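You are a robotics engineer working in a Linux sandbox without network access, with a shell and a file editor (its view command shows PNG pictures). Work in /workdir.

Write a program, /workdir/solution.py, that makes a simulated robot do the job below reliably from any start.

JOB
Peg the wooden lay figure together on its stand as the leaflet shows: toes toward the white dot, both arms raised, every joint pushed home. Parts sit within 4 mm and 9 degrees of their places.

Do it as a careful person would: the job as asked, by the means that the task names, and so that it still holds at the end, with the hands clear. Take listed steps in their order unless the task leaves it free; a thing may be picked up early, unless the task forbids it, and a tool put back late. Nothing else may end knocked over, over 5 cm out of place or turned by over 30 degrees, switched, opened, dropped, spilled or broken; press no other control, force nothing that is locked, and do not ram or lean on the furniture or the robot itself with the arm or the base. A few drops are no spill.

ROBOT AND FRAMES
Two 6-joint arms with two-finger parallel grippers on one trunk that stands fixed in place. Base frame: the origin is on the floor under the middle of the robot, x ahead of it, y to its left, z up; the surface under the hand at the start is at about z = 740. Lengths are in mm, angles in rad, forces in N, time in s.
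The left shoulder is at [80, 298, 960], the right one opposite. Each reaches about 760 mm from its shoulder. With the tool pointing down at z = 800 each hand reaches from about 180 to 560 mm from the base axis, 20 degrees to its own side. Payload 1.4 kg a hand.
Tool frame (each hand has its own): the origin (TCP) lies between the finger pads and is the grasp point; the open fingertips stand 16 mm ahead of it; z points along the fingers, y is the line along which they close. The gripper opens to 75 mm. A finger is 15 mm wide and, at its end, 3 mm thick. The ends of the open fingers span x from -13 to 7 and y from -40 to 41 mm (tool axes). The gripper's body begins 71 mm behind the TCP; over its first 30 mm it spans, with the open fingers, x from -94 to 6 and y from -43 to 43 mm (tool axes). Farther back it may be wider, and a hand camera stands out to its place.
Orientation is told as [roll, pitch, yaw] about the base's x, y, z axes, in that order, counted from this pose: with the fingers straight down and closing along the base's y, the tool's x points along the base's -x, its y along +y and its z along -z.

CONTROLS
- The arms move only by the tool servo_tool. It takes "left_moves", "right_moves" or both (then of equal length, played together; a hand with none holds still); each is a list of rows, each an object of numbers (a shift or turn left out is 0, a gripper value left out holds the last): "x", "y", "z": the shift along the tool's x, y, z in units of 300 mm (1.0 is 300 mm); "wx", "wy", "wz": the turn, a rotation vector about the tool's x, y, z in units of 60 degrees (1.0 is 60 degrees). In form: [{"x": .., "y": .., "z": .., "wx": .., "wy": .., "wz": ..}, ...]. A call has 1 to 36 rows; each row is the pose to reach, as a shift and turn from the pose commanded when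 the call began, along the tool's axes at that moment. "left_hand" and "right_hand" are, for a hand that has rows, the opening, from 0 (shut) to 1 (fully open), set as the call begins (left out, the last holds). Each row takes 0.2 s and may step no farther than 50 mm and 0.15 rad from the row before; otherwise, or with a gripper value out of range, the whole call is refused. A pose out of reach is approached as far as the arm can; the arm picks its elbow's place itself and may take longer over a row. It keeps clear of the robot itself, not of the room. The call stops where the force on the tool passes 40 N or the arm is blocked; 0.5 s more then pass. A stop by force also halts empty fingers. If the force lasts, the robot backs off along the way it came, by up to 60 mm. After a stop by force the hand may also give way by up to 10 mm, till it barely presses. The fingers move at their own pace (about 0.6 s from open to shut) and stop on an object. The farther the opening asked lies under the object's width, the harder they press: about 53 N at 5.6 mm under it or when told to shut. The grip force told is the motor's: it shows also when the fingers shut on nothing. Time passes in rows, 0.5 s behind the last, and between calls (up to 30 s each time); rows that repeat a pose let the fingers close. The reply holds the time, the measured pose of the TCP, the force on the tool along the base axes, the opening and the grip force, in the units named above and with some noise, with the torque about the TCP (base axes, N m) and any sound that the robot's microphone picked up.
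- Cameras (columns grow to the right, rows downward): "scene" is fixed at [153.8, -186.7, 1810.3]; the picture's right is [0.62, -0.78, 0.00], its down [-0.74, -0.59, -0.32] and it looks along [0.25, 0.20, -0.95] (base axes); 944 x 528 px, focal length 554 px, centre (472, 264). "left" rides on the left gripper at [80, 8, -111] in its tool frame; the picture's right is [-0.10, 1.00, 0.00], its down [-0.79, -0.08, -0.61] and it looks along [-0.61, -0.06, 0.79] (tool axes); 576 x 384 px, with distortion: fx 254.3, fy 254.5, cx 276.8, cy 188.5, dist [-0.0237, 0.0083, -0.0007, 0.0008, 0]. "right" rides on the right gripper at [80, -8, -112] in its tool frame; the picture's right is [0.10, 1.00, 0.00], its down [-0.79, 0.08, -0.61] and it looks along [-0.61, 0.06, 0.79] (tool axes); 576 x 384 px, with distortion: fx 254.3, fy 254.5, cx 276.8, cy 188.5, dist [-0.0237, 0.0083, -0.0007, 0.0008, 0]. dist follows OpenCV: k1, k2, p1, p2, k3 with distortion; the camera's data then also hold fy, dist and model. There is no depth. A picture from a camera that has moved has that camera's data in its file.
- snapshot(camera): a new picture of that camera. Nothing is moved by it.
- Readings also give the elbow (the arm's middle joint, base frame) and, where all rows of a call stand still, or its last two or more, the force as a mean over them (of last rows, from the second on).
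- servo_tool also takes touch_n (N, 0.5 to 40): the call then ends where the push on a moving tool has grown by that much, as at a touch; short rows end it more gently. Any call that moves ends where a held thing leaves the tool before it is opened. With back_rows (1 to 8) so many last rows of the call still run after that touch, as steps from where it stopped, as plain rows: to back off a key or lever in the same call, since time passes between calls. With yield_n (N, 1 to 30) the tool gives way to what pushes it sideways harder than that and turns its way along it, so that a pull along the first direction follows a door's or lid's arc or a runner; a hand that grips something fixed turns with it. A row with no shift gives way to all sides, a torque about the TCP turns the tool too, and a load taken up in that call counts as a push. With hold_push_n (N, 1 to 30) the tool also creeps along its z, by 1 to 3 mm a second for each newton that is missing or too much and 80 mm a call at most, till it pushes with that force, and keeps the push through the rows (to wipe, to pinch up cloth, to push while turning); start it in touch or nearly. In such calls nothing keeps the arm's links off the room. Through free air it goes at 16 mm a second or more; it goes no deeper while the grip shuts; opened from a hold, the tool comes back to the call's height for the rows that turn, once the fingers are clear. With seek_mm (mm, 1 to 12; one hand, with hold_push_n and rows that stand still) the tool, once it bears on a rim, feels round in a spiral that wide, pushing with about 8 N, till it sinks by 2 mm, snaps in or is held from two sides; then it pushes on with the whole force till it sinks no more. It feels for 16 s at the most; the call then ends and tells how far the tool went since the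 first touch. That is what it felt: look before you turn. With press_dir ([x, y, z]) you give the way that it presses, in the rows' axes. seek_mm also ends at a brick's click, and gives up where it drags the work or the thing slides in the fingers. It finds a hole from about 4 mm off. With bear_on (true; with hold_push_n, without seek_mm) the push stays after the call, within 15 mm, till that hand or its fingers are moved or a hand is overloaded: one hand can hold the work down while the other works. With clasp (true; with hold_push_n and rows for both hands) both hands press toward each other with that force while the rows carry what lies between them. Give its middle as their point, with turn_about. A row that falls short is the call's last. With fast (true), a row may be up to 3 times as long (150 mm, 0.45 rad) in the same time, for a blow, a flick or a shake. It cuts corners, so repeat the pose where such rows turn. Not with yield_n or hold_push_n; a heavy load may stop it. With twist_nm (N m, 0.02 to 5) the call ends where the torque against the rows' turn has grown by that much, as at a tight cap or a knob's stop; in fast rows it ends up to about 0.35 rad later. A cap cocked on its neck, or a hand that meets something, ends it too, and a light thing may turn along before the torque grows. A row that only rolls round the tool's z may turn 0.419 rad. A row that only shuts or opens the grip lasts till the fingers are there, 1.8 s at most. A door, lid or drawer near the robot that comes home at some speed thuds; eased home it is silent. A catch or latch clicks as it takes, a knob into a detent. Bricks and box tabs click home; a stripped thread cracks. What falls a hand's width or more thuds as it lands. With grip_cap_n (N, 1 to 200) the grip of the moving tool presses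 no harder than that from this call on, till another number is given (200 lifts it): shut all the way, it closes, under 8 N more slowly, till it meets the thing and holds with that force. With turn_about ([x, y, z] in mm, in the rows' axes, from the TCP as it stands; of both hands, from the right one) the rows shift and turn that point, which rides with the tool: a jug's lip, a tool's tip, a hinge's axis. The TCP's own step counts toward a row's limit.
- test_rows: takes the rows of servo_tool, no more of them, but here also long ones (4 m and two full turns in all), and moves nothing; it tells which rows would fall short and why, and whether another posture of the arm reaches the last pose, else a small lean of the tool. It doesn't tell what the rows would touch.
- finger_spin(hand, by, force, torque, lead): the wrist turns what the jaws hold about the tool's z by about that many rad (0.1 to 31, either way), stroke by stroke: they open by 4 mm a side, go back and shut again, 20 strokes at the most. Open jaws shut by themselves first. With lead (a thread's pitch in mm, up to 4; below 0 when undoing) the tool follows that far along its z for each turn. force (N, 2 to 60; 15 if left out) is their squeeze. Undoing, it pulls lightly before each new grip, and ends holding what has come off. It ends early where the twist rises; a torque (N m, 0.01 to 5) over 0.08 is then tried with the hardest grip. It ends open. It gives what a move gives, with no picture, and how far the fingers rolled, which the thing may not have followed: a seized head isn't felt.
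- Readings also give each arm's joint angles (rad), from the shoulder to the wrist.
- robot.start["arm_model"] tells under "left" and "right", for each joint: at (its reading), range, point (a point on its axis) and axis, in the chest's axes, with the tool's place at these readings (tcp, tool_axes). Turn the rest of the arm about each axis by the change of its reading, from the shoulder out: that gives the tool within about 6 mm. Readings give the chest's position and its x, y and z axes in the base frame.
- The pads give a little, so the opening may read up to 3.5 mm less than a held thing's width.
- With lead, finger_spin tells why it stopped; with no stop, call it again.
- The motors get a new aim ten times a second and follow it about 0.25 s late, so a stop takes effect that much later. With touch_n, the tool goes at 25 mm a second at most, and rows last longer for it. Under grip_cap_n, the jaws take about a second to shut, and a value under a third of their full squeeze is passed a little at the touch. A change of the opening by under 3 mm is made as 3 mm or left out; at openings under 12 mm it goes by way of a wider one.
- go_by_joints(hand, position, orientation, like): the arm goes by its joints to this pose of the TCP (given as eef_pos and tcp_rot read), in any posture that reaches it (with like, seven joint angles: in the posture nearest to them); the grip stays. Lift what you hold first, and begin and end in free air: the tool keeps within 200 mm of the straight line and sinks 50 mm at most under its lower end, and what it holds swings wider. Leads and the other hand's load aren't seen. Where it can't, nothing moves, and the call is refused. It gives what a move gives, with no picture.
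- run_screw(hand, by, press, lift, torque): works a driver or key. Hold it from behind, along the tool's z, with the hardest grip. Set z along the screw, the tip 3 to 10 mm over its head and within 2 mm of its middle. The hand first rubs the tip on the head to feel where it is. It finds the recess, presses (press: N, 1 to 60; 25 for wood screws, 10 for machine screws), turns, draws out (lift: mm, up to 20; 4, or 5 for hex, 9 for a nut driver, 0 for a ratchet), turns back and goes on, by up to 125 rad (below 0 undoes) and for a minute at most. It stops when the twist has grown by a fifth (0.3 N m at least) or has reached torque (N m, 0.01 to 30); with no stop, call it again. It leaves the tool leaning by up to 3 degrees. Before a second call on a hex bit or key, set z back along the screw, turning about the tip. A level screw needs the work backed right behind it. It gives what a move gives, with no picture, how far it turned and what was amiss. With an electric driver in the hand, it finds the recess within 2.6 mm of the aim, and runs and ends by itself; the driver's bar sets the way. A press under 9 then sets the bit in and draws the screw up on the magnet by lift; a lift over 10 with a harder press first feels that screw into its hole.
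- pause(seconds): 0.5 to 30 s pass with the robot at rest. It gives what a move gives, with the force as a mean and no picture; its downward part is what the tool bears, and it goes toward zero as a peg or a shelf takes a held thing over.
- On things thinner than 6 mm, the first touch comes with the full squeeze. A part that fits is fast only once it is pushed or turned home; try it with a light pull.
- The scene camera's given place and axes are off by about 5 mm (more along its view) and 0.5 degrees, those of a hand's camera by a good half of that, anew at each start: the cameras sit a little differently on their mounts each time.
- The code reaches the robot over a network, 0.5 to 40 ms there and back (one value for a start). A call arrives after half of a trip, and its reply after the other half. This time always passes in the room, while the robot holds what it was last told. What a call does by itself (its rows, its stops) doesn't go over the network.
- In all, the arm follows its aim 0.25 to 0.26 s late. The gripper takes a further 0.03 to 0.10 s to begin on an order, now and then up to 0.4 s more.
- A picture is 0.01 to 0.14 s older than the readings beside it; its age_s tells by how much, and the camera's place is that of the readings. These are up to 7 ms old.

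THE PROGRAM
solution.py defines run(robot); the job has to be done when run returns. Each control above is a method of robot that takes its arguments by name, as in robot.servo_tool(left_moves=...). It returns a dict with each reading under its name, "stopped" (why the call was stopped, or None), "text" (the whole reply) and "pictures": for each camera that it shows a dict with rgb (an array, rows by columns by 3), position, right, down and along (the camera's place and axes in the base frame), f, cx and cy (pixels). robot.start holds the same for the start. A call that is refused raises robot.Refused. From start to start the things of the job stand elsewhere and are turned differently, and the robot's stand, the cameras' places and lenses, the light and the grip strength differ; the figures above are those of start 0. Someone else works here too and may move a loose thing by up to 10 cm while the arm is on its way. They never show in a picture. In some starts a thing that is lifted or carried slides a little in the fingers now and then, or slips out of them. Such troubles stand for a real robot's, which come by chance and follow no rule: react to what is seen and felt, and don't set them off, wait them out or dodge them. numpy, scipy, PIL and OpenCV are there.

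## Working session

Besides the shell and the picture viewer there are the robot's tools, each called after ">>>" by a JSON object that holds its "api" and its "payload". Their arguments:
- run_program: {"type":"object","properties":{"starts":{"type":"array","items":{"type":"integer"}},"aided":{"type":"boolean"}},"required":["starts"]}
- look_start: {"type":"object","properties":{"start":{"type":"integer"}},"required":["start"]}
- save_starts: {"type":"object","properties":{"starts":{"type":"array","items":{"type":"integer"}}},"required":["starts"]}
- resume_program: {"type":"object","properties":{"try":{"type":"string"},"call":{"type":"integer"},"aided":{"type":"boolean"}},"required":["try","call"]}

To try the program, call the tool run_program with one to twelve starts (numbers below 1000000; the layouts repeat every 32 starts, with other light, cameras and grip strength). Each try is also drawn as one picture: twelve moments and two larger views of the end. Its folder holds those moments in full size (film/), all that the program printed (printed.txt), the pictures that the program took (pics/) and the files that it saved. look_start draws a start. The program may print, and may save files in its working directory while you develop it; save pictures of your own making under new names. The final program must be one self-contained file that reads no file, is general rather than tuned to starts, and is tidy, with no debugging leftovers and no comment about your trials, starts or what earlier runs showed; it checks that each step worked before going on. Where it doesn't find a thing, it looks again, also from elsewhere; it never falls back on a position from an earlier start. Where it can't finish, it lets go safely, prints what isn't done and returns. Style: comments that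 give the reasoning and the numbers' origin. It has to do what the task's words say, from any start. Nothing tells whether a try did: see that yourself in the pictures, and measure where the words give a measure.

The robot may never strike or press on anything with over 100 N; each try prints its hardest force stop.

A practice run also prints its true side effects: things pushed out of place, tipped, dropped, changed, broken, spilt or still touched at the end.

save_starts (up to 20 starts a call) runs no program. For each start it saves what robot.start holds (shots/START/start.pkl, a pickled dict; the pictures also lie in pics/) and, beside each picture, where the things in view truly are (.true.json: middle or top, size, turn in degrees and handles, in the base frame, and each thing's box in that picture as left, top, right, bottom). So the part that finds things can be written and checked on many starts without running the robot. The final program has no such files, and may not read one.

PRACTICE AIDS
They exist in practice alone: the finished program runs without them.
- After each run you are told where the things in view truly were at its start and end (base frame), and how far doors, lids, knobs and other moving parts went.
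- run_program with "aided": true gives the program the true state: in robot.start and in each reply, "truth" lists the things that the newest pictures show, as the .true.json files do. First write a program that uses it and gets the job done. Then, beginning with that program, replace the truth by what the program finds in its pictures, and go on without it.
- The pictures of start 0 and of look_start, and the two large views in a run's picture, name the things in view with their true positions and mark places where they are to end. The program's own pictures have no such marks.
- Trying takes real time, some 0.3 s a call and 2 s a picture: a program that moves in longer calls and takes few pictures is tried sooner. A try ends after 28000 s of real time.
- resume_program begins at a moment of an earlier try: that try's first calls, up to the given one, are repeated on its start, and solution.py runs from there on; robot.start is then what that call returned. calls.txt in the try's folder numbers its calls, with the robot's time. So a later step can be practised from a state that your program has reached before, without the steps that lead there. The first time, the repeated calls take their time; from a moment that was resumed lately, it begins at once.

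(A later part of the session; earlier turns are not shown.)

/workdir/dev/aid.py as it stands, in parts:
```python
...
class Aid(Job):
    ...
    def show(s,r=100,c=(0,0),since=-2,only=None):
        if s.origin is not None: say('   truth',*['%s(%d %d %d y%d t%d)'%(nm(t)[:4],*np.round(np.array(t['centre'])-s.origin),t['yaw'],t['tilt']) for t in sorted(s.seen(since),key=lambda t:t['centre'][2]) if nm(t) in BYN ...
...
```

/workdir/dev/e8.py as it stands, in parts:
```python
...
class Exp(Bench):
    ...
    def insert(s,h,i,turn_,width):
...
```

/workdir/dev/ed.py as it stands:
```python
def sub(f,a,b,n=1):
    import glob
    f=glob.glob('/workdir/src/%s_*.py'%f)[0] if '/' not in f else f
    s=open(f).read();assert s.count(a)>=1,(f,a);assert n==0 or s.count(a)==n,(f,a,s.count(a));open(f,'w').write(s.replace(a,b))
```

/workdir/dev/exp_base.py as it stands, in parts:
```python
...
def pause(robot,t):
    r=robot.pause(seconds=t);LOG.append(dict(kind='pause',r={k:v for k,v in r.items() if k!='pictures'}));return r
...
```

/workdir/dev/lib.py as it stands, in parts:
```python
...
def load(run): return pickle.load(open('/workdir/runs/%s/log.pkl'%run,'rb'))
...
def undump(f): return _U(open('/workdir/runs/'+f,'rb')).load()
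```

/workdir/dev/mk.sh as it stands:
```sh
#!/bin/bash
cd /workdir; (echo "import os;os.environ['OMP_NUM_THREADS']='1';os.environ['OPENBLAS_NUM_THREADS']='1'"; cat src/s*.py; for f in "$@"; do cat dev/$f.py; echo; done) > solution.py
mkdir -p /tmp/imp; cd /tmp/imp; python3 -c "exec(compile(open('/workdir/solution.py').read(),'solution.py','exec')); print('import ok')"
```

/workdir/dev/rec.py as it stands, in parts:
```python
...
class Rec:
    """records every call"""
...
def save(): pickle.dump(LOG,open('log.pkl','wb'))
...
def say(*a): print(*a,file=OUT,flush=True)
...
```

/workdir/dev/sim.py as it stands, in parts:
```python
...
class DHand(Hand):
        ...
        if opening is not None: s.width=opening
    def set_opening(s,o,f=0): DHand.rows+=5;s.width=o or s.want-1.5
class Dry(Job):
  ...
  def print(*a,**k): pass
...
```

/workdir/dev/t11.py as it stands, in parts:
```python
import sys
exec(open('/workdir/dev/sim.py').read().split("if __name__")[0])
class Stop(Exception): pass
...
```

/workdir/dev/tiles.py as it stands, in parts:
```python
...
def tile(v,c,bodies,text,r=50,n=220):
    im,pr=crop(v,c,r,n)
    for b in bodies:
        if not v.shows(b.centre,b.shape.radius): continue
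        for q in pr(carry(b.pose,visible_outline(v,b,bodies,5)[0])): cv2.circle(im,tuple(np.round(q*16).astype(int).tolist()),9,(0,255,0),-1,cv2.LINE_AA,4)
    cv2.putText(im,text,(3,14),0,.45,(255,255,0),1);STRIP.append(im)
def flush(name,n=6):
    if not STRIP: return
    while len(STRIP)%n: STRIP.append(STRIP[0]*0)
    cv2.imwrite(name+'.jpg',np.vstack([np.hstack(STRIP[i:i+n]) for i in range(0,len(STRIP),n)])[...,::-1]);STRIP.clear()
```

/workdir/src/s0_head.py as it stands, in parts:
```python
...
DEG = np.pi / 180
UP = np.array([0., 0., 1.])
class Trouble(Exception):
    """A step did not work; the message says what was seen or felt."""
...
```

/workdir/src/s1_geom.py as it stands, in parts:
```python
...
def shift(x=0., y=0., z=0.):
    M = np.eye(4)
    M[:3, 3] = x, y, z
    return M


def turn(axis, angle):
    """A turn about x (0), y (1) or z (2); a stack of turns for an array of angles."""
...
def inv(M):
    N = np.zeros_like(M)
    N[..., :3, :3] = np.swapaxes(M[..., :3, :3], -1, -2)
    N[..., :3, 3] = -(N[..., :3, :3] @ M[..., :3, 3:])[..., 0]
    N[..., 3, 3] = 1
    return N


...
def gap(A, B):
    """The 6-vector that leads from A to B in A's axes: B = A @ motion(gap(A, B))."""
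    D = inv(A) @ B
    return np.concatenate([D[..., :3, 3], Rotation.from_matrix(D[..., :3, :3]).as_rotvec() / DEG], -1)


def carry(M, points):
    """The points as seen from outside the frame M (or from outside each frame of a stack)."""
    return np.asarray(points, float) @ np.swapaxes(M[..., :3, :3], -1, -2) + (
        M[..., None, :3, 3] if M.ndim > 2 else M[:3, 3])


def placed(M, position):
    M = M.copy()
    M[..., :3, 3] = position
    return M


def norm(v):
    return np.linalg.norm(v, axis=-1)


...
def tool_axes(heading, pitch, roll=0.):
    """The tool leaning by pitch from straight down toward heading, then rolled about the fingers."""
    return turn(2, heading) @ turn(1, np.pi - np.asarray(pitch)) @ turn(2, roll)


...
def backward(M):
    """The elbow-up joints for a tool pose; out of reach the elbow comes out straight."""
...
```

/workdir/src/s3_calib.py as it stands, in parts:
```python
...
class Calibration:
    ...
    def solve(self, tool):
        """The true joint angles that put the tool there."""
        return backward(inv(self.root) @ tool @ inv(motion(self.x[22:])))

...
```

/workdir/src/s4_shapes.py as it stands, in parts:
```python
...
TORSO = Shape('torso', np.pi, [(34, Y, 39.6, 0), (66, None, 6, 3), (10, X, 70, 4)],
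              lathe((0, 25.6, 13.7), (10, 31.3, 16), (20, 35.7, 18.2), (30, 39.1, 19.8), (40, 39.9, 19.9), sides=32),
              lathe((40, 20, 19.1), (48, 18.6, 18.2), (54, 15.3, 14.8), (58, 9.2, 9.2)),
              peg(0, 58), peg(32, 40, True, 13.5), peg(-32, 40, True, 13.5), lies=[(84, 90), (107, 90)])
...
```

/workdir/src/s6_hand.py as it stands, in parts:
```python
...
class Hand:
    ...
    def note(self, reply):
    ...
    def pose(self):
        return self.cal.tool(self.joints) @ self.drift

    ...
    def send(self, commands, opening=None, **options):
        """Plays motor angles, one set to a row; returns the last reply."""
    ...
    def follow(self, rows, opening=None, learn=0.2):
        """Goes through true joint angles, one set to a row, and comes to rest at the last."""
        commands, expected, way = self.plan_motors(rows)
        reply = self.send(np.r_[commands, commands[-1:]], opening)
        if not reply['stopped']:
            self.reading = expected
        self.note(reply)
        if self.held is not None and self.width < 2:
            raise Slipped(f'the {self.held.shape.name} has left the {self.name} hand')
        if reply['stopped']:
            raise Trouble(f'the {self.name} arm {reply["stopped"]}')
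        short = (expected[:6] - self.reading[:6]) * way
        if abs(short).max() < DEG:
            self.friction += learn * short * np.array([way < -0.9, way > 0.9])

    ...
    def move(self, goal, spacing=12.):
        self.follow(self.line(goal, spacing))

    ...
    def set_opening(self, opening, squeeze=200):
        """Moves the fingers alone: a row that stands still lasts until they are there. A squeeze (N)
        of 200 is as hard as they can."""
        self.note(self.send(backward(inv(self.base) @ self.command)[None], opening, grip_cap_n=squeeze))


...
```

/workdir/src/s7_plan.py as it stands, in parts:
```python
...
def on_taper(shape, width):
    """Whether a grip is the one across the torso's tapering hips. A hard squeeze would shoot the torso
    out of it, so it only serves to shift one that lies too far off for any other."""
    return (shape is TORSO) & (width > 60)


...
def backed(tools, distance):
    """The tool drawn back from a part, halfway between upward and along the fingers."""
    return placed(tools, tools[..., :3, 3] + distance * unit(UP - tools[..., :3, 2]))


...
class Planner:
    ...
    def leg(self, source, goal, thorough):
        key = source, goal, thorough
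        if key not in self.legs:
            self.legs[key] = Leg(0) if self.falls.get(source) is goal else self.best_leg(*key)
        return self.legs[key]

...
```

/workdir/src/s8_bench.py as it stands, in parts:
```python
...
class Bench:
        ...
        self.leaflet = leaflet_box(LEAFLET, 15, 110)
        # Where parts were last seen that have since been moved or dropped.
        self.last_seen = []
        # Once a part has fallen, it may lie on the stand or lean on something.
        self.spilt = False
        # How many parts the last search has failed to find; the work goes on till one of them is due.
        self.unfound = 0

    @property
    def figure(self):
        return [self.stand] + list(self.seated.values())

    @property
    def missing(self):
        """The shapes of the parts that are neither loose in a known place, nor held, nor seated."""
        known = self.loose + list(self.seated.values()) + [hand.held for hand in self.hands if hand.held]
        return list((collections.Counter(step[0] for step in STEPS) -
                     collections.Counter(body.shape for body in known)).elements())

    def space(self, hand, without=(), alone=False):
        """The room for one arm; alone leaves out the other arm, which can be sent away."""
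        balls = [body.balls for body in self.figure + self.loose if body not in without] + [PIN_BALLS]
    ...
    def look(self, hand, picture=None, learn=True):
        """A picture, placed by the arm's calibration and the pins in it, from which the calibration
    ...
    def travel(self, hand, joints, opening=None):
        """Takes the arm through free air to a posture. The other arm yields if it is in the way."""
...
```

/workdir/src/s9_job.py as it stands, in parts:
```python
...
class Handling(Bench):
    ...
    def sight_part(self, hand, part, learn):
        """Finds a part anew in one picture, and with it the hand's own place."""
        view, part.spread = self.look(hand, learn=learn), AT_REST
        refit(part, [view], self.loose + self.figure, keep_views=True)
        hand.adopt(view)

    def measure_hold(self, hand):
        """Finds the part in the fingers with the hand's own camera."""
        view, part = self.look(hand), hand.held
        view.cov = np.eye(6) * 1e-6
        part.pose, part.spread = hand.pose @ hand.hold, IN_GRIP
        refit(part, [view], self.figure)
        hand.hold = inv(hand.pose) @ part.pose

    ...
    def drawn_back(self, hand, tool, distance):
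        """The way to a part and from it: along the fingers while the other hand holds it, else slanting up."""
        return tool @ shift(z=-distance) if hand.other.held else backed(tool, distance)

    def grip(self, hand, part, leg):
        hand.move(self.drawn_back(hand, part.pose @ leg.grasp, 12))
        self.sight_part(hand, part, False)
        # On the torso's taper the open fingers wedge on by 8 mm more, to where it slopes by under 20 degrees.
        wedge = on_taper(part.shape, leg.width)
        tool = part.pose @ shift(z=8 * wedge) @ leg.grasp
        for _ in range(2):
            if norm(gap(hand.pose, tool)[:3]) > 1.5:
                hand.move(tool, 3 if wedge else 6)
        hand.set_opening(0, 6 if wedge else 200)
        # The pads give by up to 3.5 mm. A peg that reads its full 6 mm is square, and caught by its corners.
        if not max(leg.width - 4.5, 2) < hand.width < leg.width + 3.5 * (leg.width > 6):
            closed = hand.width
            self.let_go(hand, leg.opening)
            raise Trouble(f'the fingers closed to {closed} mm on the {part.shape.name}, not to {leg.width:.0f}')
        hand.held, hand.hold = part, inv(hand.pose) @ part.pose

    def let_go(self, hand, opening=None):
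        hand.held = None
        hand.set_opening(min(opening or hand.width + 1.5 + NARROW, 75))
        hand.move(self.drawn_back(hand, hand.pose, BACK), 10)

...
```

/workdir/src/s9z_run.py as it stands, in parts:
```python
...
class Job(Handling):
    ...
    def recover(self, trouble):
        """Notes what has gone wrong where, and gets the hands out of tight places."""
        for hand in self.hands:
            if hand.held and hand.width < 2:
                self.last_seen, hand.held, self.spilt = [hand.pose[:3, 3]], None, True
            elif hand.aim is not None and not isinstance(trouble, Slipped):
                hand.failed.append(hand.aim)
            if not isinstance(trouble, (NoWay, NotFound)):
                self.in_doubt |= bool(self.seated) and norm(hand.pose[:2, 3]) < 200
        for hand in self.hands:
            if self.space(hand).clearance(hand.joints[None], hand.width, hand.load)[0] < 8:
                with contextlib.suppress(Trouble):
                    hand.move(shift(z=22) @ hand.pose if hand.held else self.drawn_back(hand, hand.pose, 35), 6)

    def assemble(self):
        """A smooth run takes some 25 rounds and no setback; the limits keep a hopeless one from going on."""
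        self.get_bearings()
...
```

>>> {"api": "resume_program", "payload": {"try": "019_start2", "call": 352, "aided": true}}

```text
start 2: the program ran to its end; ended at 925 s after 260 calls; force stops 0; side effects: none; picture: runs/022_start2/film.png
truly, at the start (base frame, mm): figure foot middle [567.0, 299.0, 767.0], turned 173.0 degrees; figure foot middle [558.0, -162.0, 767.0], turned -21.0 degrees; figure shin middle [529.0, 416.0, 788.0], turned 13.0 degrees; figure shin middle [380.0, -52.0, 788.0], turned -83.0 degrees; figure thigh middle [671.0, 367.0, 779.0], turned -156.0 degrees; figure thigh middle [503.0, -291.0, 790.0], turned 129.0 degrees; figure pelvis middle [340.0, -114.0, 775.0], turned -24.0 degrees; figure waist ball middle [678.0, 88.0, 757.0], turned 91.0 degrees; figure torso middle [710.0, 411.0, 759.0], turned 84.0 degrees; figure neck middle [685.0, 260.0, 754.0], turned -147.0 degrees; figure head middle [463.0, 34.0, 773.0], turned -176.0 degrees; figure arm middle [695.0, 200.0, 755.0], turned 135.0 degrees; figure arm middle [496.0, -103.0, 766.0], turned 10.0 degrees; figure forearm middle [483.0, 192.0, 779.0], turned -48.0 degrees; figure forearm middle [392.0, -205.0, 779.0], turned -97.0 degrees; figure hand middle [452.0, 482.0, 746.0], turned 1.0 degrees
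truly, at the end (base frame, mm): figure foot middle [544.0, 61.0, 787.0], turned -90.0 degrees; figure foot middle [544.0, 99.0, 787.0], turned -90.0 degrees; figure shin middle [558.0, 99.0, 829.0], turned 1.0 degrees; figure shin middle [558.0, 61.0, 829.0], turned 31.0 degrees; figure thigh middle [558.0, 99.0, 893.0], turned 101.0 degrees; figure thigh middle [558.0, 60.0, 893.0], turned 151.0 degrees; figure pelvis middle [558.0, 80.0, 944.0], turned 89.0 degrees; figure waist ball middle [558.0, 80.0, 973.0], turned 92.0 degrees; figure torso middle [756.0, 406.0, 759.0], turned 80.0 degrees; figure neck middle [685.0, 260.0, 754.0], turned -147.0 degrees; figure head middle [463.0, 34.0, 773.0], turned -176.0 degrees; figure arm middle [695.0, 200.0, 755.0], turned 135.0 degrees; figure arm middle [496.0, -103.0, 766.0], turned 10.0 degrees; figure forearm middle [483.0, 192.0, 779.0], turned -49.0 degrees; figure forearm middle [392.0, -205.0, 779.0], turned -97.0 degrees; figure hand middle [452.0, 482.0, 746.0], turned 1.0 degrees
Setback: the fingers closed to 62.9 mm on the torso, not to 70.
Setback: the left arm stopped in row 4 (left hand): the held thing left the tool; the commanded pose is now the measured one.
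Setback: the torso has left the left hand.
Setback: the fingers closed to 51.7 mm on the torso, not to 70.
Setback: the left arm does not reach.
Setback: the left arm does not reach.
Setback: the left arm stopped in row 4 (left hand): the held thing left the tool; the commanded pose is now the measured one.
Setback: the torso has left the left hand.
Setback: the left arm does not reach.
Not done, or not seen to be home: torso, neck, head, arm, arm, forearm, forearm, hand, hand.
```

```bash
cd /workdir; grep -v -E "^AUDIT|truth head" runs/022_start2/out.txt | head -24 | cut -c1-150; python3 - <<'E'
exec(open('/workdir/dev/lib.py').read())
L=load('022_start2')
for e in L[1:14]: print(e['n'],e['kind'],len(e['kw'].get('left_moves',[])),{k:v for k,v in e['kw'].items() if 'moves' not in k},e['r'].get('left_grip_width'),e['r'].get('left_finger_force'))
E
```

```text
PICK torso left [151. 331.   8.] pitch 135 w 70/75 cost 6.7 call 352 t 492
   sight [ 0.3  0.1  0.1 -0.6  1.2  1.2] drift [ 0.  0. -0. -0.  0. -0.] 0.72 104
   sight [ 1.   0.1 -0.  -0.3 -2.6  2. ] drift [-0.   0.2 -0.1 -0.  -0.  -0. ] 0.64 117
   truth tors(152 331 8 y84 t85)
TROUBLE the fingers closed to 62.9 mm on the torso, not to 70 call 360 t 506 [105. 333.  65.] [-12. -98. 247.]
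STOCK 4 views; wanted ['torso'] lost [] found 1 tors(164 332 t86 s0.73) call 388 t 554
   truth tors(166 332 8 y86 t85)
PICK torso left [164. 332.   9.] pitch 135 w 70/75 cost 12.6 call 388 t 554
   sight [-0.8  0.3 -0.  -1.   2.4  0.4] drift [-0.  -0.1  0.   0.  -0.   0. ] 0.79 106
   sight [ 1.4 -0.1 -0.1 -0.7 -2.7  2.2] drift [-0.   0.2 -0.1 -0.  -0.  -0. ] 0.75 117
   truth tors(166 332 8 y86 t85)
TROUBLE the left arm stopped in row 4 (left hand): the held thing left the tool; the commanded pose is now the measured one call 395 t 564 [138. 333. 
LAY
TROUBLE the torso has left the left hand call 396 t 569 [-180.   89.   85.] [ -25. -128.  139.]
STOCK 4 views; wanted ['torso'] lost [] found 0 call 421 t 619
   truth tors(169 333 8 y90 t85)
STOCK 18 views; wanted ['torso'] lost [] found 1 tors(169 333 t86 s0.79) call 465 t 686
   truth tors(169 333 8 y90 t85)
PICK torso left [169. 333.   8.] pitch 135 w 70/75 cost 18.2 call 465 t 686
   sight [-0.4 -0.3  0.2 -1.   1.9  0.8] drift [ 0.1 -0.1  0.   0.   0.  -0. ] 0.71 103
   sight [ 0.4  0.1 -0.2 -0.4 -2.   2.3] drift [ 0.1 -0.   0.   0.   0.  -0. ] 0.72 116
   truth tors(169 333 8 y90 t85)
TROUBLE the fingers closed to 51.7 mm on the torso, not to 70 call 473 t 698 [121. 332.  65.] [-135. -258.  148.]
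STOCK 4 views; wanted ['torso'] lost [] found 1 tors(194 337 t85 s0.63) call 488 t 719
353 servo_tool 16 {'left_hand': 1.0} 75.0 0.1
354 snapshot 0 {'camera': 'left'} None None
355 servo_tool 5 {} 75.0 0.1
356 snapshot 0 {'camera': 'left'} None None
357 servo_tool 7 {} 75.0 0.1
358 servo_tool 1 {'grip_cap_n': 6, 'left_hand': 0.0} 62.9 14.4
359 servo_tool 1 {'grip_cap_n': 200, 'left_hand': 1.0} 74.9 0.0
360 servo_tool 7 {} 74.9 0.0
361 servo_tool 7 {} 74.9 0.0
362 servo_tool 0 {'right_hand': 1.0} 74.9 0.0
363 snapshot 0 {'camera': 'right'} None None
364 servo_tool 15 {'left_hand': 1.0} 74.9 0.0
365 snapshot 0 {'camera': 'left'} None None
```

View /workdir/runs/020_start2/x.jpg

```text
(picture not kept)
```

```bash
cd /workdir; python3 - <<'E'
import sys;sys.path.insert(0,'dev')
from ed import sub
sub('s9','''        # On the torso's taper the open fingers wedge on by 8 mm more, to where it slopes by under 20 degrees.
        wedge = on_taper(part.shape, leg.width)
        tool = part.pose @ shift(z=8 * wedge) @ leg.grasp
''','''        tool, wedge = part.pose @ leg.grasp, on_taper(part.shape, leg.width)
        if wedge:
            # The open fingers' foremost corners go on to where the taper is under 20 degrees, level with the axis.
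            tool = placed(tool, carry(part.pose, 29 * UP)) @ shift(8, 0, -14)
''')
sub('s9',"hand.move(tool, 3 if wedge else 6)","hand.move(tool, 2.5 if wedge else 6)")
sub('s6','''        self.note(self.send(backward(inv(self.base) @ self.command)[None], opening, grip_cap_n=squeeze))
''','''        still = np.tile(backward(inv(self.base) @ self.command), (1 if squeeze == 200 else 8, 1))
        self.note(self.send(still, opening, grip_cap_n=squeeze))
''')
E
cat > dev/cfg.py <<'E'
RESUME='/workdir/runs/019_start2/call0352.pkl'
_rec=Aid.recover
def rec2(s,t):
    s.nt=getattr(s,'nt',0)+(len(s.seated)==8)
    if s.nt>1: say('TROUBLE',t);raise Done
    _rec(s,t)
Aid.recover=rec2
E
dev/mk.sh rec state tiles aid cfg
```

```text
import ok
```

>>> {"api": "resume_program", "payload": {"try": "019_start2", "call": 352, "aided": true}}

```text
start 2: the program ran to its end; ended at 513 s after 9 calls; force stops 0; side effects: none; picture: runs/023_start2/film.png
truly, at the start (base frame, mm): figure foot middle [567.0, 299.0, 767.0], turned 173.0 degrees; figure foot middle [558.0, -162.0, 767.0], turned -21.0 degrees; figure shin middle [529.0, 416.0, 788.0], turned 13.0 degrees; figure shin middle [380.0, -52.0, 788.0], turned -83.0 degrees; figure thigh middle [671.0, 367.0, 779.0], turned -156.0 degrees; figure thigh middle [503.0, -291.0, 790.0], turned 129.0 degrees; figure pelvis middle [340.0, -114.0, 775.0], turned -24.0 degrees; figure waist ball middle [678.0, 88.0, 757.0], turned 91.0 degrees; figure torso middle [710.0, 411.0, 759.0], turned 84.0 degrees; figure neck middle [685.0, 260.0, 754.0], turned -147.0 degrees; figure head middle [463.0, 34.0, 773.0], turned -176.0 degrees; figure arm middle [695.0, 200.0, 755.0], turned 135.0 degrees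; figure arm middle [496.0, -103.0, 766.0], turned 10.0 degrees; figure forearm middle [483.0, 192.0, 779.0], turned -48.0 degrees; figure forearm middle [392.0, -205.0, 779.0], turned -97.0 degrees; figure hand middle [452.0, 482.0, 746.0], turned 1.0 degrees
truly, at the end (base frame, mm): figure thigh middle [558.0, 99.0, 893.0], turned 101.0 degrees; figure thigh middle [558.0, 60.0, 893.0], turned 151.0 degrees; figure pelvis middle [558.0, 80.0, 944.0], turned 89.0 degrees; figure waist ball middle [558.0, 80.0, 973.0], turned 92.0 degrees; figure torso middle [720.0, 415.0, 759.0], turned 90.0 degrees; figure neck middle [685.0, 260.0, 754.0], turned -147.0 degrees; figure arm middle [695.0, 200.0, 755.0], turned 135.0 degrees; figure arm middle [496.0, -103.0, 766.0], turned 10.0 degrees; figure forearm middle [483.0, 192.0, 779.0], turned -49.0 degrees; figure forearm middle [392.0, -205.0, 779.0], turned -97.0 degrees; figure hand middle [452.0, 482.0, 746.0], turned 1.0 degrees; figure hand middle [435.0, -42.0, 769.0], turned -47.0 degrees; figure board middle [498.0, 80.0, 749.0], turned -90.0 degrees; figure leaflet middle [781.0, -170.0, 873.0], turned -88.0 degrees
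Setback: the left arm stopped in row 3 (left hand): the held thing left the tool; the commanded pose is now the measured one.
Setback: the torso has left the left hand.
```

```bash
cd /workdir; cut -c1-150 runs/023_start2/out.txt | head; python3 - <<'E'
exec(open('/workdir/dev/lib.py').read())
for r in ('023_start2','020_start2'):
  L=load(r)
  for e in L[1:16]:
    if e['kind']!='snapshot': print(e['n'],len(e['kw'].get('left_moves',[])),{k:v for k,v in e['kw'].items() if 'moves' not in k},e['r'].get('left_grip_width'),e['r'].get('left_finger_force'),e['r']['left_eef_pos'],np.array(e['r']['left_force']).round())
E
```

```text
PICK torso left [151. 331.   8.] pitch 135 w 70/75 cost 6.7 call 352 t 492
   sight [ 0.3  0.1 -0.1 -0.6  1.5  1.5] drift [-0.  0. -0. -0. -0. -0.] 0.72 106
   sight [ 1.1  0.3 -0.2 -0.2 -3.4  1.8] drift [-0.1  0.3 -0.1 -0.  -0.  -0. ] 0.64 117
   truth tors(152 331 8 y84 t85)
TROUBLE the left arm stopped in row 3 (left hand): the held thing left the tool; the commanded pose is now the measured one call 360 t 508 [129. 333. 
LAY
TROUBLE the torso has left the left hand
END 8 call 361 t 513 cpu 3 MB 215
353 16 {'left_hand': 1.0} 75.0 0.1 [657.9, 415.1, 813.1] [-1. -1.  1.]
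355 5 {} 75.0 0.1 [675.7, 412.8, 776.7] [-5. -1.  2.]
357 11 {} 75.0 0.1 [694.0, 412.1, 762.9] [-5.  0.  1.]
358 4 {} 75.0 0.0 [690.9, 412.3, 759.7] [ 3. -0.  2.]
359 8 {'grip_cap_n': 6, 'left_hand': 0.0} 67.0 4.8 [690.6, 412.1, 759.6] [ 4.  1. -0.]
360 4 {} 44.3 0.1 [689.7, 411.5, 789.8] [-1.  1.  1.]
361 19 {} 0.0 4.4 [380.2, 167.0, 829.0] [ 2. -0.  0.]
353 16 {'left_hand': 1.0} 75.0 0.0 [652.4, 418.7, 811.2] [-4. -2. -0.]
355 6 {} 75.0 0.1 [668.2, 413.6, 765.1] [-6. -1.  1.]
357 3 {} 75.0 0.1 [673.9, 412.9, 759.4] [-5. -1.  1.]
359 10 {} 75.0 0.0 [690.5, 412.7, 761.1] [-5. -1.  0.]
361 3 {'left_hand': 0, 'grip_cap_n': 6} 70.9 5.7 [692.3, 412.8, 763.2] [1. 1. 6.]
362 3 {} 70.7 5.0 [692.3, 412.6, 763.0] [1. 1. 5.]
363 3 {} 70.7 5.2 [692.3, 412.6, 763.0] [1. 1. 4.]
365 4 {} 70.7 5.4 [690.9, 412.7, 786.8] [ 6.  2. -1.]
367 3 {} 70.7 5.1 [690.8, 412.7, 786.8] [ 6.  1. -2.]
```

```bash
cd /workdir; python3 - <<'E'
import sys;sys.path.insert(0,'dev')
from ed import sub
sub('s9','''        tool, wedge = part.pose @ leg.grasp, on_taper(part.shape, leg.width)
        if wedge:
            # The open fingers' foremost corners go on to where the taper is under 20 degrees, level with the axis.
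            tool = placed(tool, carry(part.pose, 29 * UP)) @ shift(8, 0, -14)
        for _ in range(2):
            if norm(gap(hand.pose, tool)[:3]) > 1.5:
                hand.move(tool, 2.5 if wedge else 6)
''','''        tool, wedge = part.pose @ leg.grasp, on_taper(part.shape, leg.width)
        for _ in range(2):
            if norm(gap(hand.pose, tool)[:3]) > 1.5:
                hand.move(tool, 6)
        if wedge:
            # The open fingers' front edges go on till they jam, where the taper is under 20 degrees.
            hand.move(placed(tool, carry(part.pose, 29 * UP) - 2 * UP) @ shift(8, 0, -14), 1.5)
''')
E
cat >> dev/cfg.py <<'E'
_mh=Aid.measure_hold
LAST=9
E
dev/mk.sh rec state tiles aid cfg; cat > dev/w.py <<'E'
exec(open('/workdir/dev/lib.py').read())
L=load(sys.argv[1])
for e in L[1:int(sys.argv[2])]:
    if e['kind']!='snapshot': print(e['n'],len(e['kw'].get('left_moves',[])),{k:v for k,v in e['kw'].items() if 'moves' not in k},e['r'].get('left_grip_width'),e['r'].get('left_finger_force'),e['r']['left_eef_pos'],np.array(e['r']['left_force']).round())
E
```

```text
import ok
```

>>> {"api": "resume_program", "payload": {"try": "019_start2", "call": 352, "aided": true}}

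```text
start 2: the program ran to its end; ended at 572 s after 46 calls; force stops 0; side effects: none; picture: runs/024_start2/film.png
truly, at the start (base frame, mm): figure foot middle [567.0, 299.0, 767.0], turned 173.0 degrees; figure foot middle [558.0, -162.0, 767.0], turned -21.0 degrees; figure shin middle [529.0, 416.0, 788.0], turned 13.0 degrees; figure shin middle [380.0, -52.0, 788.0], turned -83.0 degrees; figure thigh middle [671.0, 367.0, 779.0], turned -156.0 degrees; figure thigh middle [503.0, -291.0, 790.0], turned 129.0 degrees; figure pelvis middle [340.0, -114.0, 775.0], turned -24.0 degrees; figure waist ball middle [678.0, 88.0, 757.0], turned 91.0 degrees; figure torso middle [710.0, 411.0, 759.0], turned 84.0 degrees; figure neck middle [685.0, 260.0, 754.0], turned -147.0 degrees; figure head middle [463.0, 34.0, 773.0], turned -176.0 degrees; figure arm middle [695.0, 200.0, 755.0], turned 135.0 degrees; figure arm middle [496.0, -103.0, 766.0], turned 10.0 degrees; figure forearm middle [483.0, 192.0, 779.0], turned -48.0 degrees; figure forearm middle [392.0, -205.0, 779.0], turned -97.0 degrees; figure hand middle [452.0, 482.0, 746.0], turned 1.0 degrees
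truly, at the end (base frame, mm): figure foot middle [544.0, 61.0, 787.0], turned -90.0 degrees; figure foot middle [544.0, 99.0, 787.0], turned -90.0 degrees; figure shin middle [558.0, 99.0, 829.0], turned 1.0 degrees; figure shin middle [558.0, 61.0, 829.0], turned 31.0 degrees; figure thigh middle [558.0, 99.0, 893.0], turned 101.0 degrees; figure thigh middle [558.0, 60.0, 893.0], turned 151.0 degrees; figure pelvis middle [558.0, 80.0, 944.0], turned 89.0 degrees; figure waist ball middle [558.0, 80.0, 973.0], turned 92.0 degrees; figure torso middle [741.0, 407.0, 759.0], turned 69.0 degrees; figure neck middle [685.0, 260.0, 754.0], turned -147.0 degrees; figure head middle [463.0, 34.0, 773.0], turned -176.0 degrees; figure arm middle [695.0, 200.0, 755.0], turned 135.0 degrees; figure arm middle [496.0, -103.0, 766.0], turned 10.0 degrees; figure forearm middle [483.0, 192.0, 779.0], turned -49.0 degrees; figure forearm middle [392.0, -205.0, 779.0], turned -97.0 degrees; figure hand middle [452.0, 482.0, 746.0], turned 1.0 degrees
Setback: the fingers closed to 45.4 mm on the torso, not to 70.
Setback: the fingers closed to 73.9 mm on the torso, not to 70.
```

```bash
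cd /workdir; grep -v -E "^AUDIT|truth head" runs/024_start2/out.txt | cut -c1-150 | head -40; python3 dev/w.py 024_start2 14
```

```text
PICK torso left [151. 331.   8.] pitch 135 w 70/75 cost 6.7 call 352 t 492
   sight [ 0.4 -0.1  0.3 -0.4  1.4  1.3] drift [ 0.   0.1 -0.  -0.   0.  -0. ] 0.68 104
   sight [ 0.2  0.4 -0.3 -0.6 -1.   1.3] drift [-0.1  0.1 -0.1 -0.  -0.  -0. ] 0.61 117
   truth tors(152 331 8 y84 t85)
TROUBLE the fingers closed to 45.4 mm on the torso, not to 70 call 361 t 509 [106. 340.  58.] [-12. -98. 247.]
STOCK 4 views; wanted ['torso'] lost [] found 1 tors(181 327 t86 s0.72) call 389 t 558
   truth tors(183 328 8 y62 t85)
PICK torso left [181. 328.  10.] pitch 140 w 70/75 cost 14.4 call 389 t 558
   sight [ 0.9  0.3 -0.4 -1.5 -1.5 -1.7] drift [ 0.   0.1 -0.  -0.  -0.   0. ] 0.79 101
   sight [ 0.6  0.9 -0.8  0.2 -0.4 -0.7] drift [-0.2  0.2 -0.1 -0.  -0.   0. ] 0.87 114
   truth tors(183 328 8 y62 t85)
TROUBLE the fingers closed to 73.9 mm on the torso, not to 70
END 8 call 398 t 572 cpu 8 MB 216
353 16 {'left_hand': 1.0} 75.0 0.1 [657.7, 414.5, 812.4] [-1. -1.  1.]
355 5 {} 75.0 0.1 [676.6, 412.2, 777.9] [-4. -1.  2.]
357 4 {} 75.0 0.1 [681.0, 412.4, 765.4] [-5.  0.  1.]
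358 10 {} 75.0 0.0 [690.9, 413.0, 759.1] [-6. -2.  2.]
359 8 {'grip_cap_n': 6, 'left_hand': 0.0} 45.4 0.1 [690.3, 413.0, 757.1] [1. 0. 1.]
360 1 {'grip_cap_n': 200, 'left_hand': 1.0} 74.6 0.1 [691.5, 420.9, 760.0] [-2.  2.  2.]
361 7 {} 74.9 0.0 [666.8, 419.8, 807.3] [ 4.  0. -2.]
362 7 {} 74.9 0.1 [651.3, 420.6, 838.4] [ 4.  1. -1.]
363 0 {'right_hand': 1.0} 74.9 0.0 [651.3, 420.4, 838.3] [ 4. -0. -1.]
365 16 {'left_hand': 1.0} 74.9 0.0 [504.8, 134.2, 994.3] [ 2. -1. -1.]
```

```bash
cd /workdir; cat > dev/cfg.py <<'E'
RESUME='/workdir/runs/019_start2/call0352.pkl'
def run(robot):
    robot=Rec(robot);s=undump(RESUME,robot);robot.n=s.n;l,r=s.hands;l.other,r.other=r,l;s.unfound=0
    h=s.hands[0];part=[b for b in s.loose if b.shape is TORSO][0]
    def tool(z,pitch):
        a=part.pose[:3,2];R=tool_axes(np.arctan2(a[1],a[0]),pitch)
        return shift(*carry(part.pose,(0,0,z)))@R@shift(8,0,-14)
    p=45*DEG
    def tr(): 
        s.look(h,learn=False);s.show(45,part.centre,-1)
    try:
        s.travel(h,h.cal.solve(backed(tool(8,p),55)),75);Job.sight_part(s,h,part,True)
        h.move(shift(z=5)@tool(5,p));Job.sight_part(s,h,part,False)
        for rise,z in ((0,29),(2,30),(4,32),(-2,29),(6,34),(2,30)):
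            h.move(shift(z=rise)@tool(12,p),4);Job.sight_part(s,h,part,False)
            h.move(shift(z=rise)@tool(z,p),2);say('== rise',rise,'rel',(inv(part.pose)@h.pose@shift(-8,0,14))[:3,3].round(1));tr()
            h.set_opening(69.5,6);say('closed',h.width,h.squeeze);tr();tile(s.view,part.centre,[],'r%d'%rise)
            if h.squeeze>3:
                P=h.pose;h.move(shift(z=15)@P);h.move(shift(x=-25)@h.pose);say('lifted',h.width,h.squeeze);tr();tile(s.view,part.centre,[],'up')
                h.move(shift(z=15,x=-8)@P);h.move(shift(z=1,x=-8)@P,4);part.pose=shift(x=-8)@part.pose
            h.set_opening(75);h.move(tool(5,p),4);Job.sight_part(s,h,part,False)
    except Exception: say(traceback.format_exc()[-200:])
    flush('x');save()
E
dev/mk.sh rec state tiles aid cfg
```

```text
import ok
```

>>> {"api": "resume_program", "payload": {"try": "019_start2", "call": 352, "aided": true}}

```text
start 2: the program ran to its end; ended at 505 s after 11 calls; force stops 0; side effects: lf chest is still touched; lf chest does not stay where it was left; picture: runs/025_start2/film.png
truly, at the start (base frame, mm): figure foot middle [567.0, 299.0, 767.0], turned 173.0 degrees; figure foot middle [558.0, -162.0, 767.0], turned -21.0 degrees; figure shin middle [529.0, 416.0, 788.0], turned 13.0 degrees; figure shin middle [380.0, -52.0, 788.0], turned -83.0 degrees; figure thigh middle [671.0, 367.0, 779.0], turned -156.0 degrees; figure thigh middle [503.0, -291.0, 790.0], turned 129.0 degrees; figure pelvis middle [340.0, -114.0, 775.0], turned -24.0 degrees; figure waist ball middle [678.0, 88.0, 757.0], turned 91.0 degrees; figure torso middle [710.0, 411.0, 759.0], turned 84.0 degrees; figure neck middle [685.0, 260.0, 754.0], turned -147.0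 degrees; figure head middle [463.0, 34.0, 773.0], turned -176.0 degrees; figure arm middle [695.0, 200.0, 755.0], turned 135.0 degrees; figure arm middle [496.0, -103.0, 766.0], turned 10.0 degrees; figure forearm middle [483.0, 192.0, 779.0], turned -48.0 degrees; figure forearm middle [392.0, -205.0, 779.0], turned -97.0 degrees; figure hand middle [452.0, 482.0, 746.0], turned 1.0 degrees
truly, at the end (base frame, mm): figure thigh middle [558.0, 99.0, 893.0], turned 101.0 degrees; figure thigh middle [558.0, 60.0, 893.0], turned 151.0 degrees; figure pelvis middle [558.0, 80.0, 944.0], turned 89.0 degrees; figure waist ball middle [558.0, 80.0, 973.0], turned 92.0 degrees; figure torso middle [715.0, 409.0, 761.0], turned 90.0 degrees; figure neck middle [685.0, 260.0, 754.0], turned -147.0 degrees; figure arm middle [695.0, 200.0, 755.0], turned 135.0 degrees; figure arm middle [496.0, -103.0, 766.0], turned 10.0 degrees; figure forearm middle [483.0, 192.0, 779.0], turned -49.0 degrees; figure forearm middle [392.0, -205.0, 779.0], turned -97.0 degrees; figure hand middle [452.0, 482.0, 746.0], turned 1.0 degrees; figure hand middle [435.0, -42.0, 769.0], turned -47.0 degrees; figure board middle [498.0, 80.0, 749.0], turned -90.0 degrees; figure leaflet middle [781.0, -170.0, 873.0], turned -88.0 degrees
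```

```bash
cd /workdir; tr '\n' ' ' < runs/025_start2/out.txt | sed 's/  */ /g; s/== /\n/g; s/truth tors//g' | cut -c1-260
```

```text
rise 0 rel [ 0.2 -0.2 28.6] (153 333 8 y89 t85) closed 72.2 6.6 (156 332 9 y91 t85) ow raise Trouble(f'the {self.name} arm {reply["stopped"]}') <run_path>.Trouble: the left arm stopped in row 3 (left hand): the held thing left the tool; the commanded pose is n
```

```bash
cd /workdir; python3 - <<'E'
s=open('dev/cfg.py').read()
a=s.index('            if h.squeeze>3:');b=s.index('    except Exception')
s=s[:a]+'''            if h.squeeze>3:
                h.set_opening(66,14);say('firm',h.width,h.squeeze);tr()
                P=h.pose
                for G in (shift(z=20)@P,shift(z=45)@P,shift(-60,0,60)@P,shift(-60,0,60)@P@turn(1,-.3)):
                    for k in range(3):
                        try: h.move(G,5);break
                        except Trouble as e: say('STOP',h.width,h.squeeze)
                    part.pose=shift(*(h.pose[:3,3]-P[:3,3]))@part.pose if G[0,3]<P[0,3]-1 and not hasattr(s,'mv') and not setattr(s,'mv',1) else part.pose
                    say('moved',h.width,h.squeeze);tr();tile(s.view,h.pose[:3,3],[],'up')
                break
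            h.set_opening(75);h.move(tool(5,p),4);Job.sight_part(s,h,part,False)
'''+s[b:]
open('dev/cfg.py','w').write(s)
E
dev/mk.sh rec state tiles aid cfg
```

```text
import ok
```

>>> {"api": "resume_program", "payload": {"try": "019_start2", "call": 352, "aided": true}}

```text
start 2: the program ran to its end; ended at 515 s after 20 calls; force stops 0; side effects: lf chest is still touched; picture: runs/026_start2/film.png
truly, at the start (base frame, mm): figure foot middle [567.0, 299.0, 767.0], turned 173.0 degrees; figure foot middle [558.0, -162.0, 767.0], turned -21.0 degrees; figure shin middle [529.0, 416.0, 788.0], turned 13.0 degrees; figure shin middle [380.0, -52.0, 788.0], turned -83.0 degrees; figure thigh middle [671.0, 367.0, 779.0], turned -156.0 degrees; figure thigh middle [503.0, -291.0, 790.0], turned 129.0 degrees; figure pelvis middle [340.0, -114.0, 775.0], turned -24.0 degrees; figure waist ball middle [678.0, 88.0, 757.0], turned 91.0 degrees; figure torso middle [710.0, 411.0, 759.0], turned 84.0 degrees; figure neck middle [685.0, 260.0, 754.0], turned -147.0 degrees; figure head middle [463.0, 34.0, 773.0], turned -176.0 degrees; figure arm middle [695.0, 200.0, 755.0], turned 135.0 degrees; figure arm middle [496.0, -103.0, 766.0], turned 10.0 degrees; figure forearm middle [483.0, 192.0, 779.0], turned -48.0 degrees; figure forearm middle [392.0, -205.0, 779.0], turned -97.0 degrees; figure hand middle [452.0, 482.0, 746.0], turned 1.0 degrees
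truly, at the end (base frame, mm): figure thigh middle [558.0, 99.0, 893.0], turned 101.0 degrees; figure thigh middle [558.0, 60.0, 893.0], turned 151.0 degrees; figure pelvis middle [558.0, 80.0, 944.0], turned 89.0 degrees; figure waist ball middle [558.0, 80.0, 973.0], turned 92.0 degrees; figure torso middle [653.0, 410.0, 819.0], turned 91.0 degrees; figure neck middle [685.0, 260.0, 754.0], turned -147.0 degrees; figure arm middle [695.0, 200.0, 755.0], turned 135.0 degrees; figure arm middle [496.0, -103.0, 766.0], turned 10.0 degrees; figure forearm middle [483.0, 192.0, 779.0], turned -49.0 degrees; figure forearm middle [392.0, -205.0, 779.0], turned -97.0 degrees; figure hand middle [452.0, 482.0, 746.0], turned 1.0 degrees; figure hand middle [435.0, -42.0, 769.0], turned -47.0 degrees; figure board middle [498.0, 80.0, 749.0], turned -90.0 degrees; figure leaflet middle [781.0, -170.0, 873.0], turned -88.0 degrees
```

```bash
cd /workdir; tr '\n' ' ' < runs/026_start2/out.txt | sed 's/  */ /g; s/== /\n/g; s/truth tors//g' | cut -c1-460
```

```text
rise 0 rel [-0.2 -1.1 29.4] (154 332 8 y89 t85) closed 73.6 8.8 (154 332 9 y89 t85) firm 73.6 8.9 (154 332 9 y89 t85) moved 70.7 9.7 (154 331 18 y88 t86) moved 70.7 9.7 (153 330 42 y88 t87) moved 70.7 9.9 (94 330 59 y88 t87) moved 70.7 9.6 (95 330 68 y91 t70) 
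```

```bash
cd /workdir; python3 - <<'E'
import sys;sys.path.insert(0,'dev')
from ed import sub
s=open('src/s9_job.py').read()
a=s.index('    def grip(self');b=s.index('    def let_go(')
s=s[:a]+'''    def wedge(self, hand, part, tool):
        """Jams the open fingers' front edges on the torso where it tapers by under 20 degrees. They are
        first sent only a little way, so that they can't shoot it off if they slip."""
        for _ in range(3):
            hand.move(placed(tool, carry(part.pose, 29 * UP)) @ shift(8, 0, -14), 2)
            hand.set_opening(69.5, 6)
            if not hand.empty and hand.width > 70.3:
                return hand.set_opening(66, 14)
            hand.set_opening(75)
            hand.move(tool, 4)
            self.sight_part(hand, part, False)

    def grip(self, hand, part, leg):
        hand.move(self.drawn_back(hand, part.pose @ leg.grasp, 12))
        self.sight_part(hand, part, False)
        for _ in range(2):
            if norm(gap(hand.pose, part.pose @ leg.grasp)[:3]) > 1.5:
                hand.move(part.pose @ leg.grasp, 6)
        if on_taper(part.shape, leg.width):
            self.wedge(hand, part, part.pose @ leg.grasp)
        else:
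            hand.set_opening(0)
        # The pads give by up to 3.5 mm. A peg that reads its full 6 mm is square, and caught by its corners.
        if hand.empty or not leg.width - 4.5 < hand.width < leg.width + min(4.5, 0.2 * (leg.width - 6)):
            closed = hand.width
            self.let_go(hand, leg.opening)
            raise Trouble(f'the fingers closed to {closed} mm on the {part.shape.name}, not to {leg.width:.0f}')
        hand.held, hand.hold = part, inv(hand.pose) @ part.pose

'''+s[b:]
open('src/s9_job.py','w').write(s)
sub('s6','''    @property
    def from_base(self):''','''    @property
    def empty(self):
        return self.width < 2 or self.squeeze < 2

    @property
    def from_base(self):''')
sub('s6','''        self.note(reply)
        if self.held is not None and self.width < 2:
''','''        self.note(reply)
        if self.held and reply['stopped']:
            # The fingers take a moment to shut on nothing.
            self.note(self.robot.pause(seconds=1.5))
        if self.held and self.empty:
''')
sub('s9z','''            if hand.held and hand.width < 2:''','''            if hand.held and hand.empty:''')
sub('s9z','''                    hand.move(shift(z=22) @ hand.pose if hand.held else self.drawn_back(hand, hand.pose, 35), 6)
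''','''                    hand.move(shift(z=22) @ hand.pose if hand.held else self.drawn_back(hand, hand.pose, 35), 6)
            if hand.held:
                self.measure_hold(hand)
''')
sub('dev/sim.py',"s.width=o or s.want-1.5","s.width=o or s.want-1.5;s.squeeze=9;s.width=71 if f else s.width")
E
cat > dev/cfg.py <<'E'
RESUME='/workdir/runs/019_start2/call0352.pkl'
E
dev/mk.sh rec state tiles aid cfg; grep -h -E "^   width" runs/01[789]_*/out.txt | awk '{print $2}' | sort -n | uniq -c | awk '{printf "%s:%s ",$2,$1}' | cut -c1-900
```

```text
import ok
4.3:4 4.5:12 4.6:1 4.7:3 4.8:2 12.2:1 12.3:2 12.9:1 14.5:1 14.6:3 14.8:1 14.9:1 15.0:2 15.1:2 15.3:1 15.4:1 15.5:2 15.6:1 15.7:1 15.9:1 17.1:1 17.4:4 17.5:2 17.6:2 17.7:1 17.8:5 18.3:1 18.5:1 19.2:1 19.4:1 19.6:1 19.7:1 19.8:1 19.9:1 20.2:1 20.4:7 20.6:2 20.7:3 24.1:3 24.2:1 24.3:2 24.4:2 24.5:2 24.6:5 24.8:1 28.7:1 28.8:6 29.0:2 30.9:1 31.1:1 31.2:2 31.5:1 32.0:1 33.8:1 35.3:2 38.1:2 38.5:3 38.6:1 39.0:1 65.4:1 65.5:1 65.6:1 65.7:3 
```

>>> {"api": "resume_program", "payload": {"try": "019_start2", "call": 352, "aided": true}}

```text
start 2: the program ran to its end; ended at 881 s after 242 calls; force stops 0; side effects: none; picture: runs/027_start2/film.png
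truly, at the start (base frame, mm): figure foot middle [567.0, 299.0, 767.0], turned 173.0 degrees; figure foot middle [558.0, -162.0, 767.0], turned -21.0 degrees; figure shin middle [529.0, 416.0, 788.0], turned 13.0 degrees; figure shin middle [380.0, -52.0, 788.0], turned -83.0 degrees; figure thigh middle [671.0, 367.0, 779.0], turned -156.0 degrees; figure thigh middle [503.0, -291.0, 790.0], turned 129.0 degrees; figure pelvis middle [340.0, -114.0, 775.0], turned -24.0 degrees; figure waist ball middle [678.0, 88.0, 757.0], turned 91.0 degrees; figure torso middle [710.0, 411.0, 759.0], turned 84.0 degrees; figure neck middle [685.0, 260.0, 754.0], turned -147.0 degrees; figure head middle [463.0, 34.0, 773.0], turned -176.0 degrees; figure arm middle [695.0, 200.0, 755.0], turned 135.0 degrees; figure arm middle [496.0, -103.0, 766.0], turned 10.0 degrees; figure forearm middle [483.0, 192.0, 779.0], turned -48.0 degrees; figure forearm middle [392.0, -205.0, 779.0], turned -97.0 degrees; figure hand middle [452.0, 482.0, 746.0], turned 1.0 degrees
truly, at the end (base frame, mm): figure foot middle [544.0, 61.0, 787.0], turned -90.0 degrees; figure foot middle [544.0, 99.0, 787.0], turned -90.0 degrees; figure shin middle [558.0, 99.0, 829.0], turned 1.0 degrees; figure shin middle [558.0, 61.0, 829.0], turned 31.0 degrees; figure thigh middle [558.0, 99.0, 893.0], turned 101.0 degrees; figure thigh middle [558.0, 60.0, 893.0], turned 151.0 degrees; figure pelvis middle [558.0, 80.0, 944.0], turned 89.0 degrees; figure waist ball middle [558.0, 80.0, 973.0], turned 92.0 degrees; figure torso middle [509.0, -116.0, 771.0], turned -174.0 degrees; figure neck middle [685.0, 260.0, 754.0], turned -147.0 degrees; figure head middle [463.0, 34.0, 773.0], turned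 -176.0 degrees; figure arm middle [695.0, 200.0, 755.0], turned 135.0 degrees; figure arm middle [490.0, -81.0, 759.0], turned 7.0 degrees; figure forearm middle [483.0, 192.0, 779.0], turned -49.0 degrees; figure forearm middle [392.0, -205.0, 779.0], turned -97.0 degrees; figure hand middle [452.0, 482.0, 746.0], turned 1.0 degrees
Setback: the fingers closed to 65.3 mm on the torso, not to 70.
Setback: the right arm stopped in row 4 (left hand): the held thing left the tool; the commanded pose is now the measured one.
Setback: the torso has left the left hand.
Setback: not to be found: torso.
Setback: not to be found: torso.
Not done, or not seen to be home: torso, neck, head, arm, arm, forearm, forearm, hand, hand.
```

```bash
cd /workdir; python3 dev/sum.py 027 | cut -c1-260
```

```text
== 027_start2
352 torsoL p135 w70
TROUBLE the fingers closed to 65.3 mm on the torso, not to 70 call 363 t 511 [108 335 60] [-12 -98 247]
AUDIT call 377 t 537 unseated [] loose 8
STOCK 4 views; wanted ['torso'] lost [] found 1 tors(169 330 t86 s0.75) call 391 t 561
391 torsoL p135 w70 =73.4 [-1.9 -6.3 -10.4 -1 3 0.4] 0.87 hand over
TROUBLE the right arm stopped in row 4 (left hand): the held thing left the tool; the commanded pose is now the measured one call 410 t 594 [-111 -184 145] [-61 -193 188]
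 put down 
TROUBLE the torso has left the left hand call 415 t 608 [-180 31 65] [-71 -218 207]
AUDIT call 430 t 636 unseated [] loose 8
STOCK 4 views; wanted ['torso'] lost [] found 0 call 441 t 662
STOCK 18 views; wanted ['torso'] lost [] found 0 call 479 t 714
STOCK 18 views; wanted ['torso'] lost [] found 0 call 517 t 768
TROUBLE not to be found: torso call 517 t 768 [-307 312 254] [-134 -256 148]
STOCK 18 views; wanted ['torso'] lost [] found 0 call 555 t 818
STOCK 18 views; wanted ['torso'] lost [] found 0 call 593 t 872
TROUBLE not to be found: torso call 593 t 872 [-305 311 254] [-133 -256 149]
END 8 call 594 t 881 cpu 45 MB 273
```

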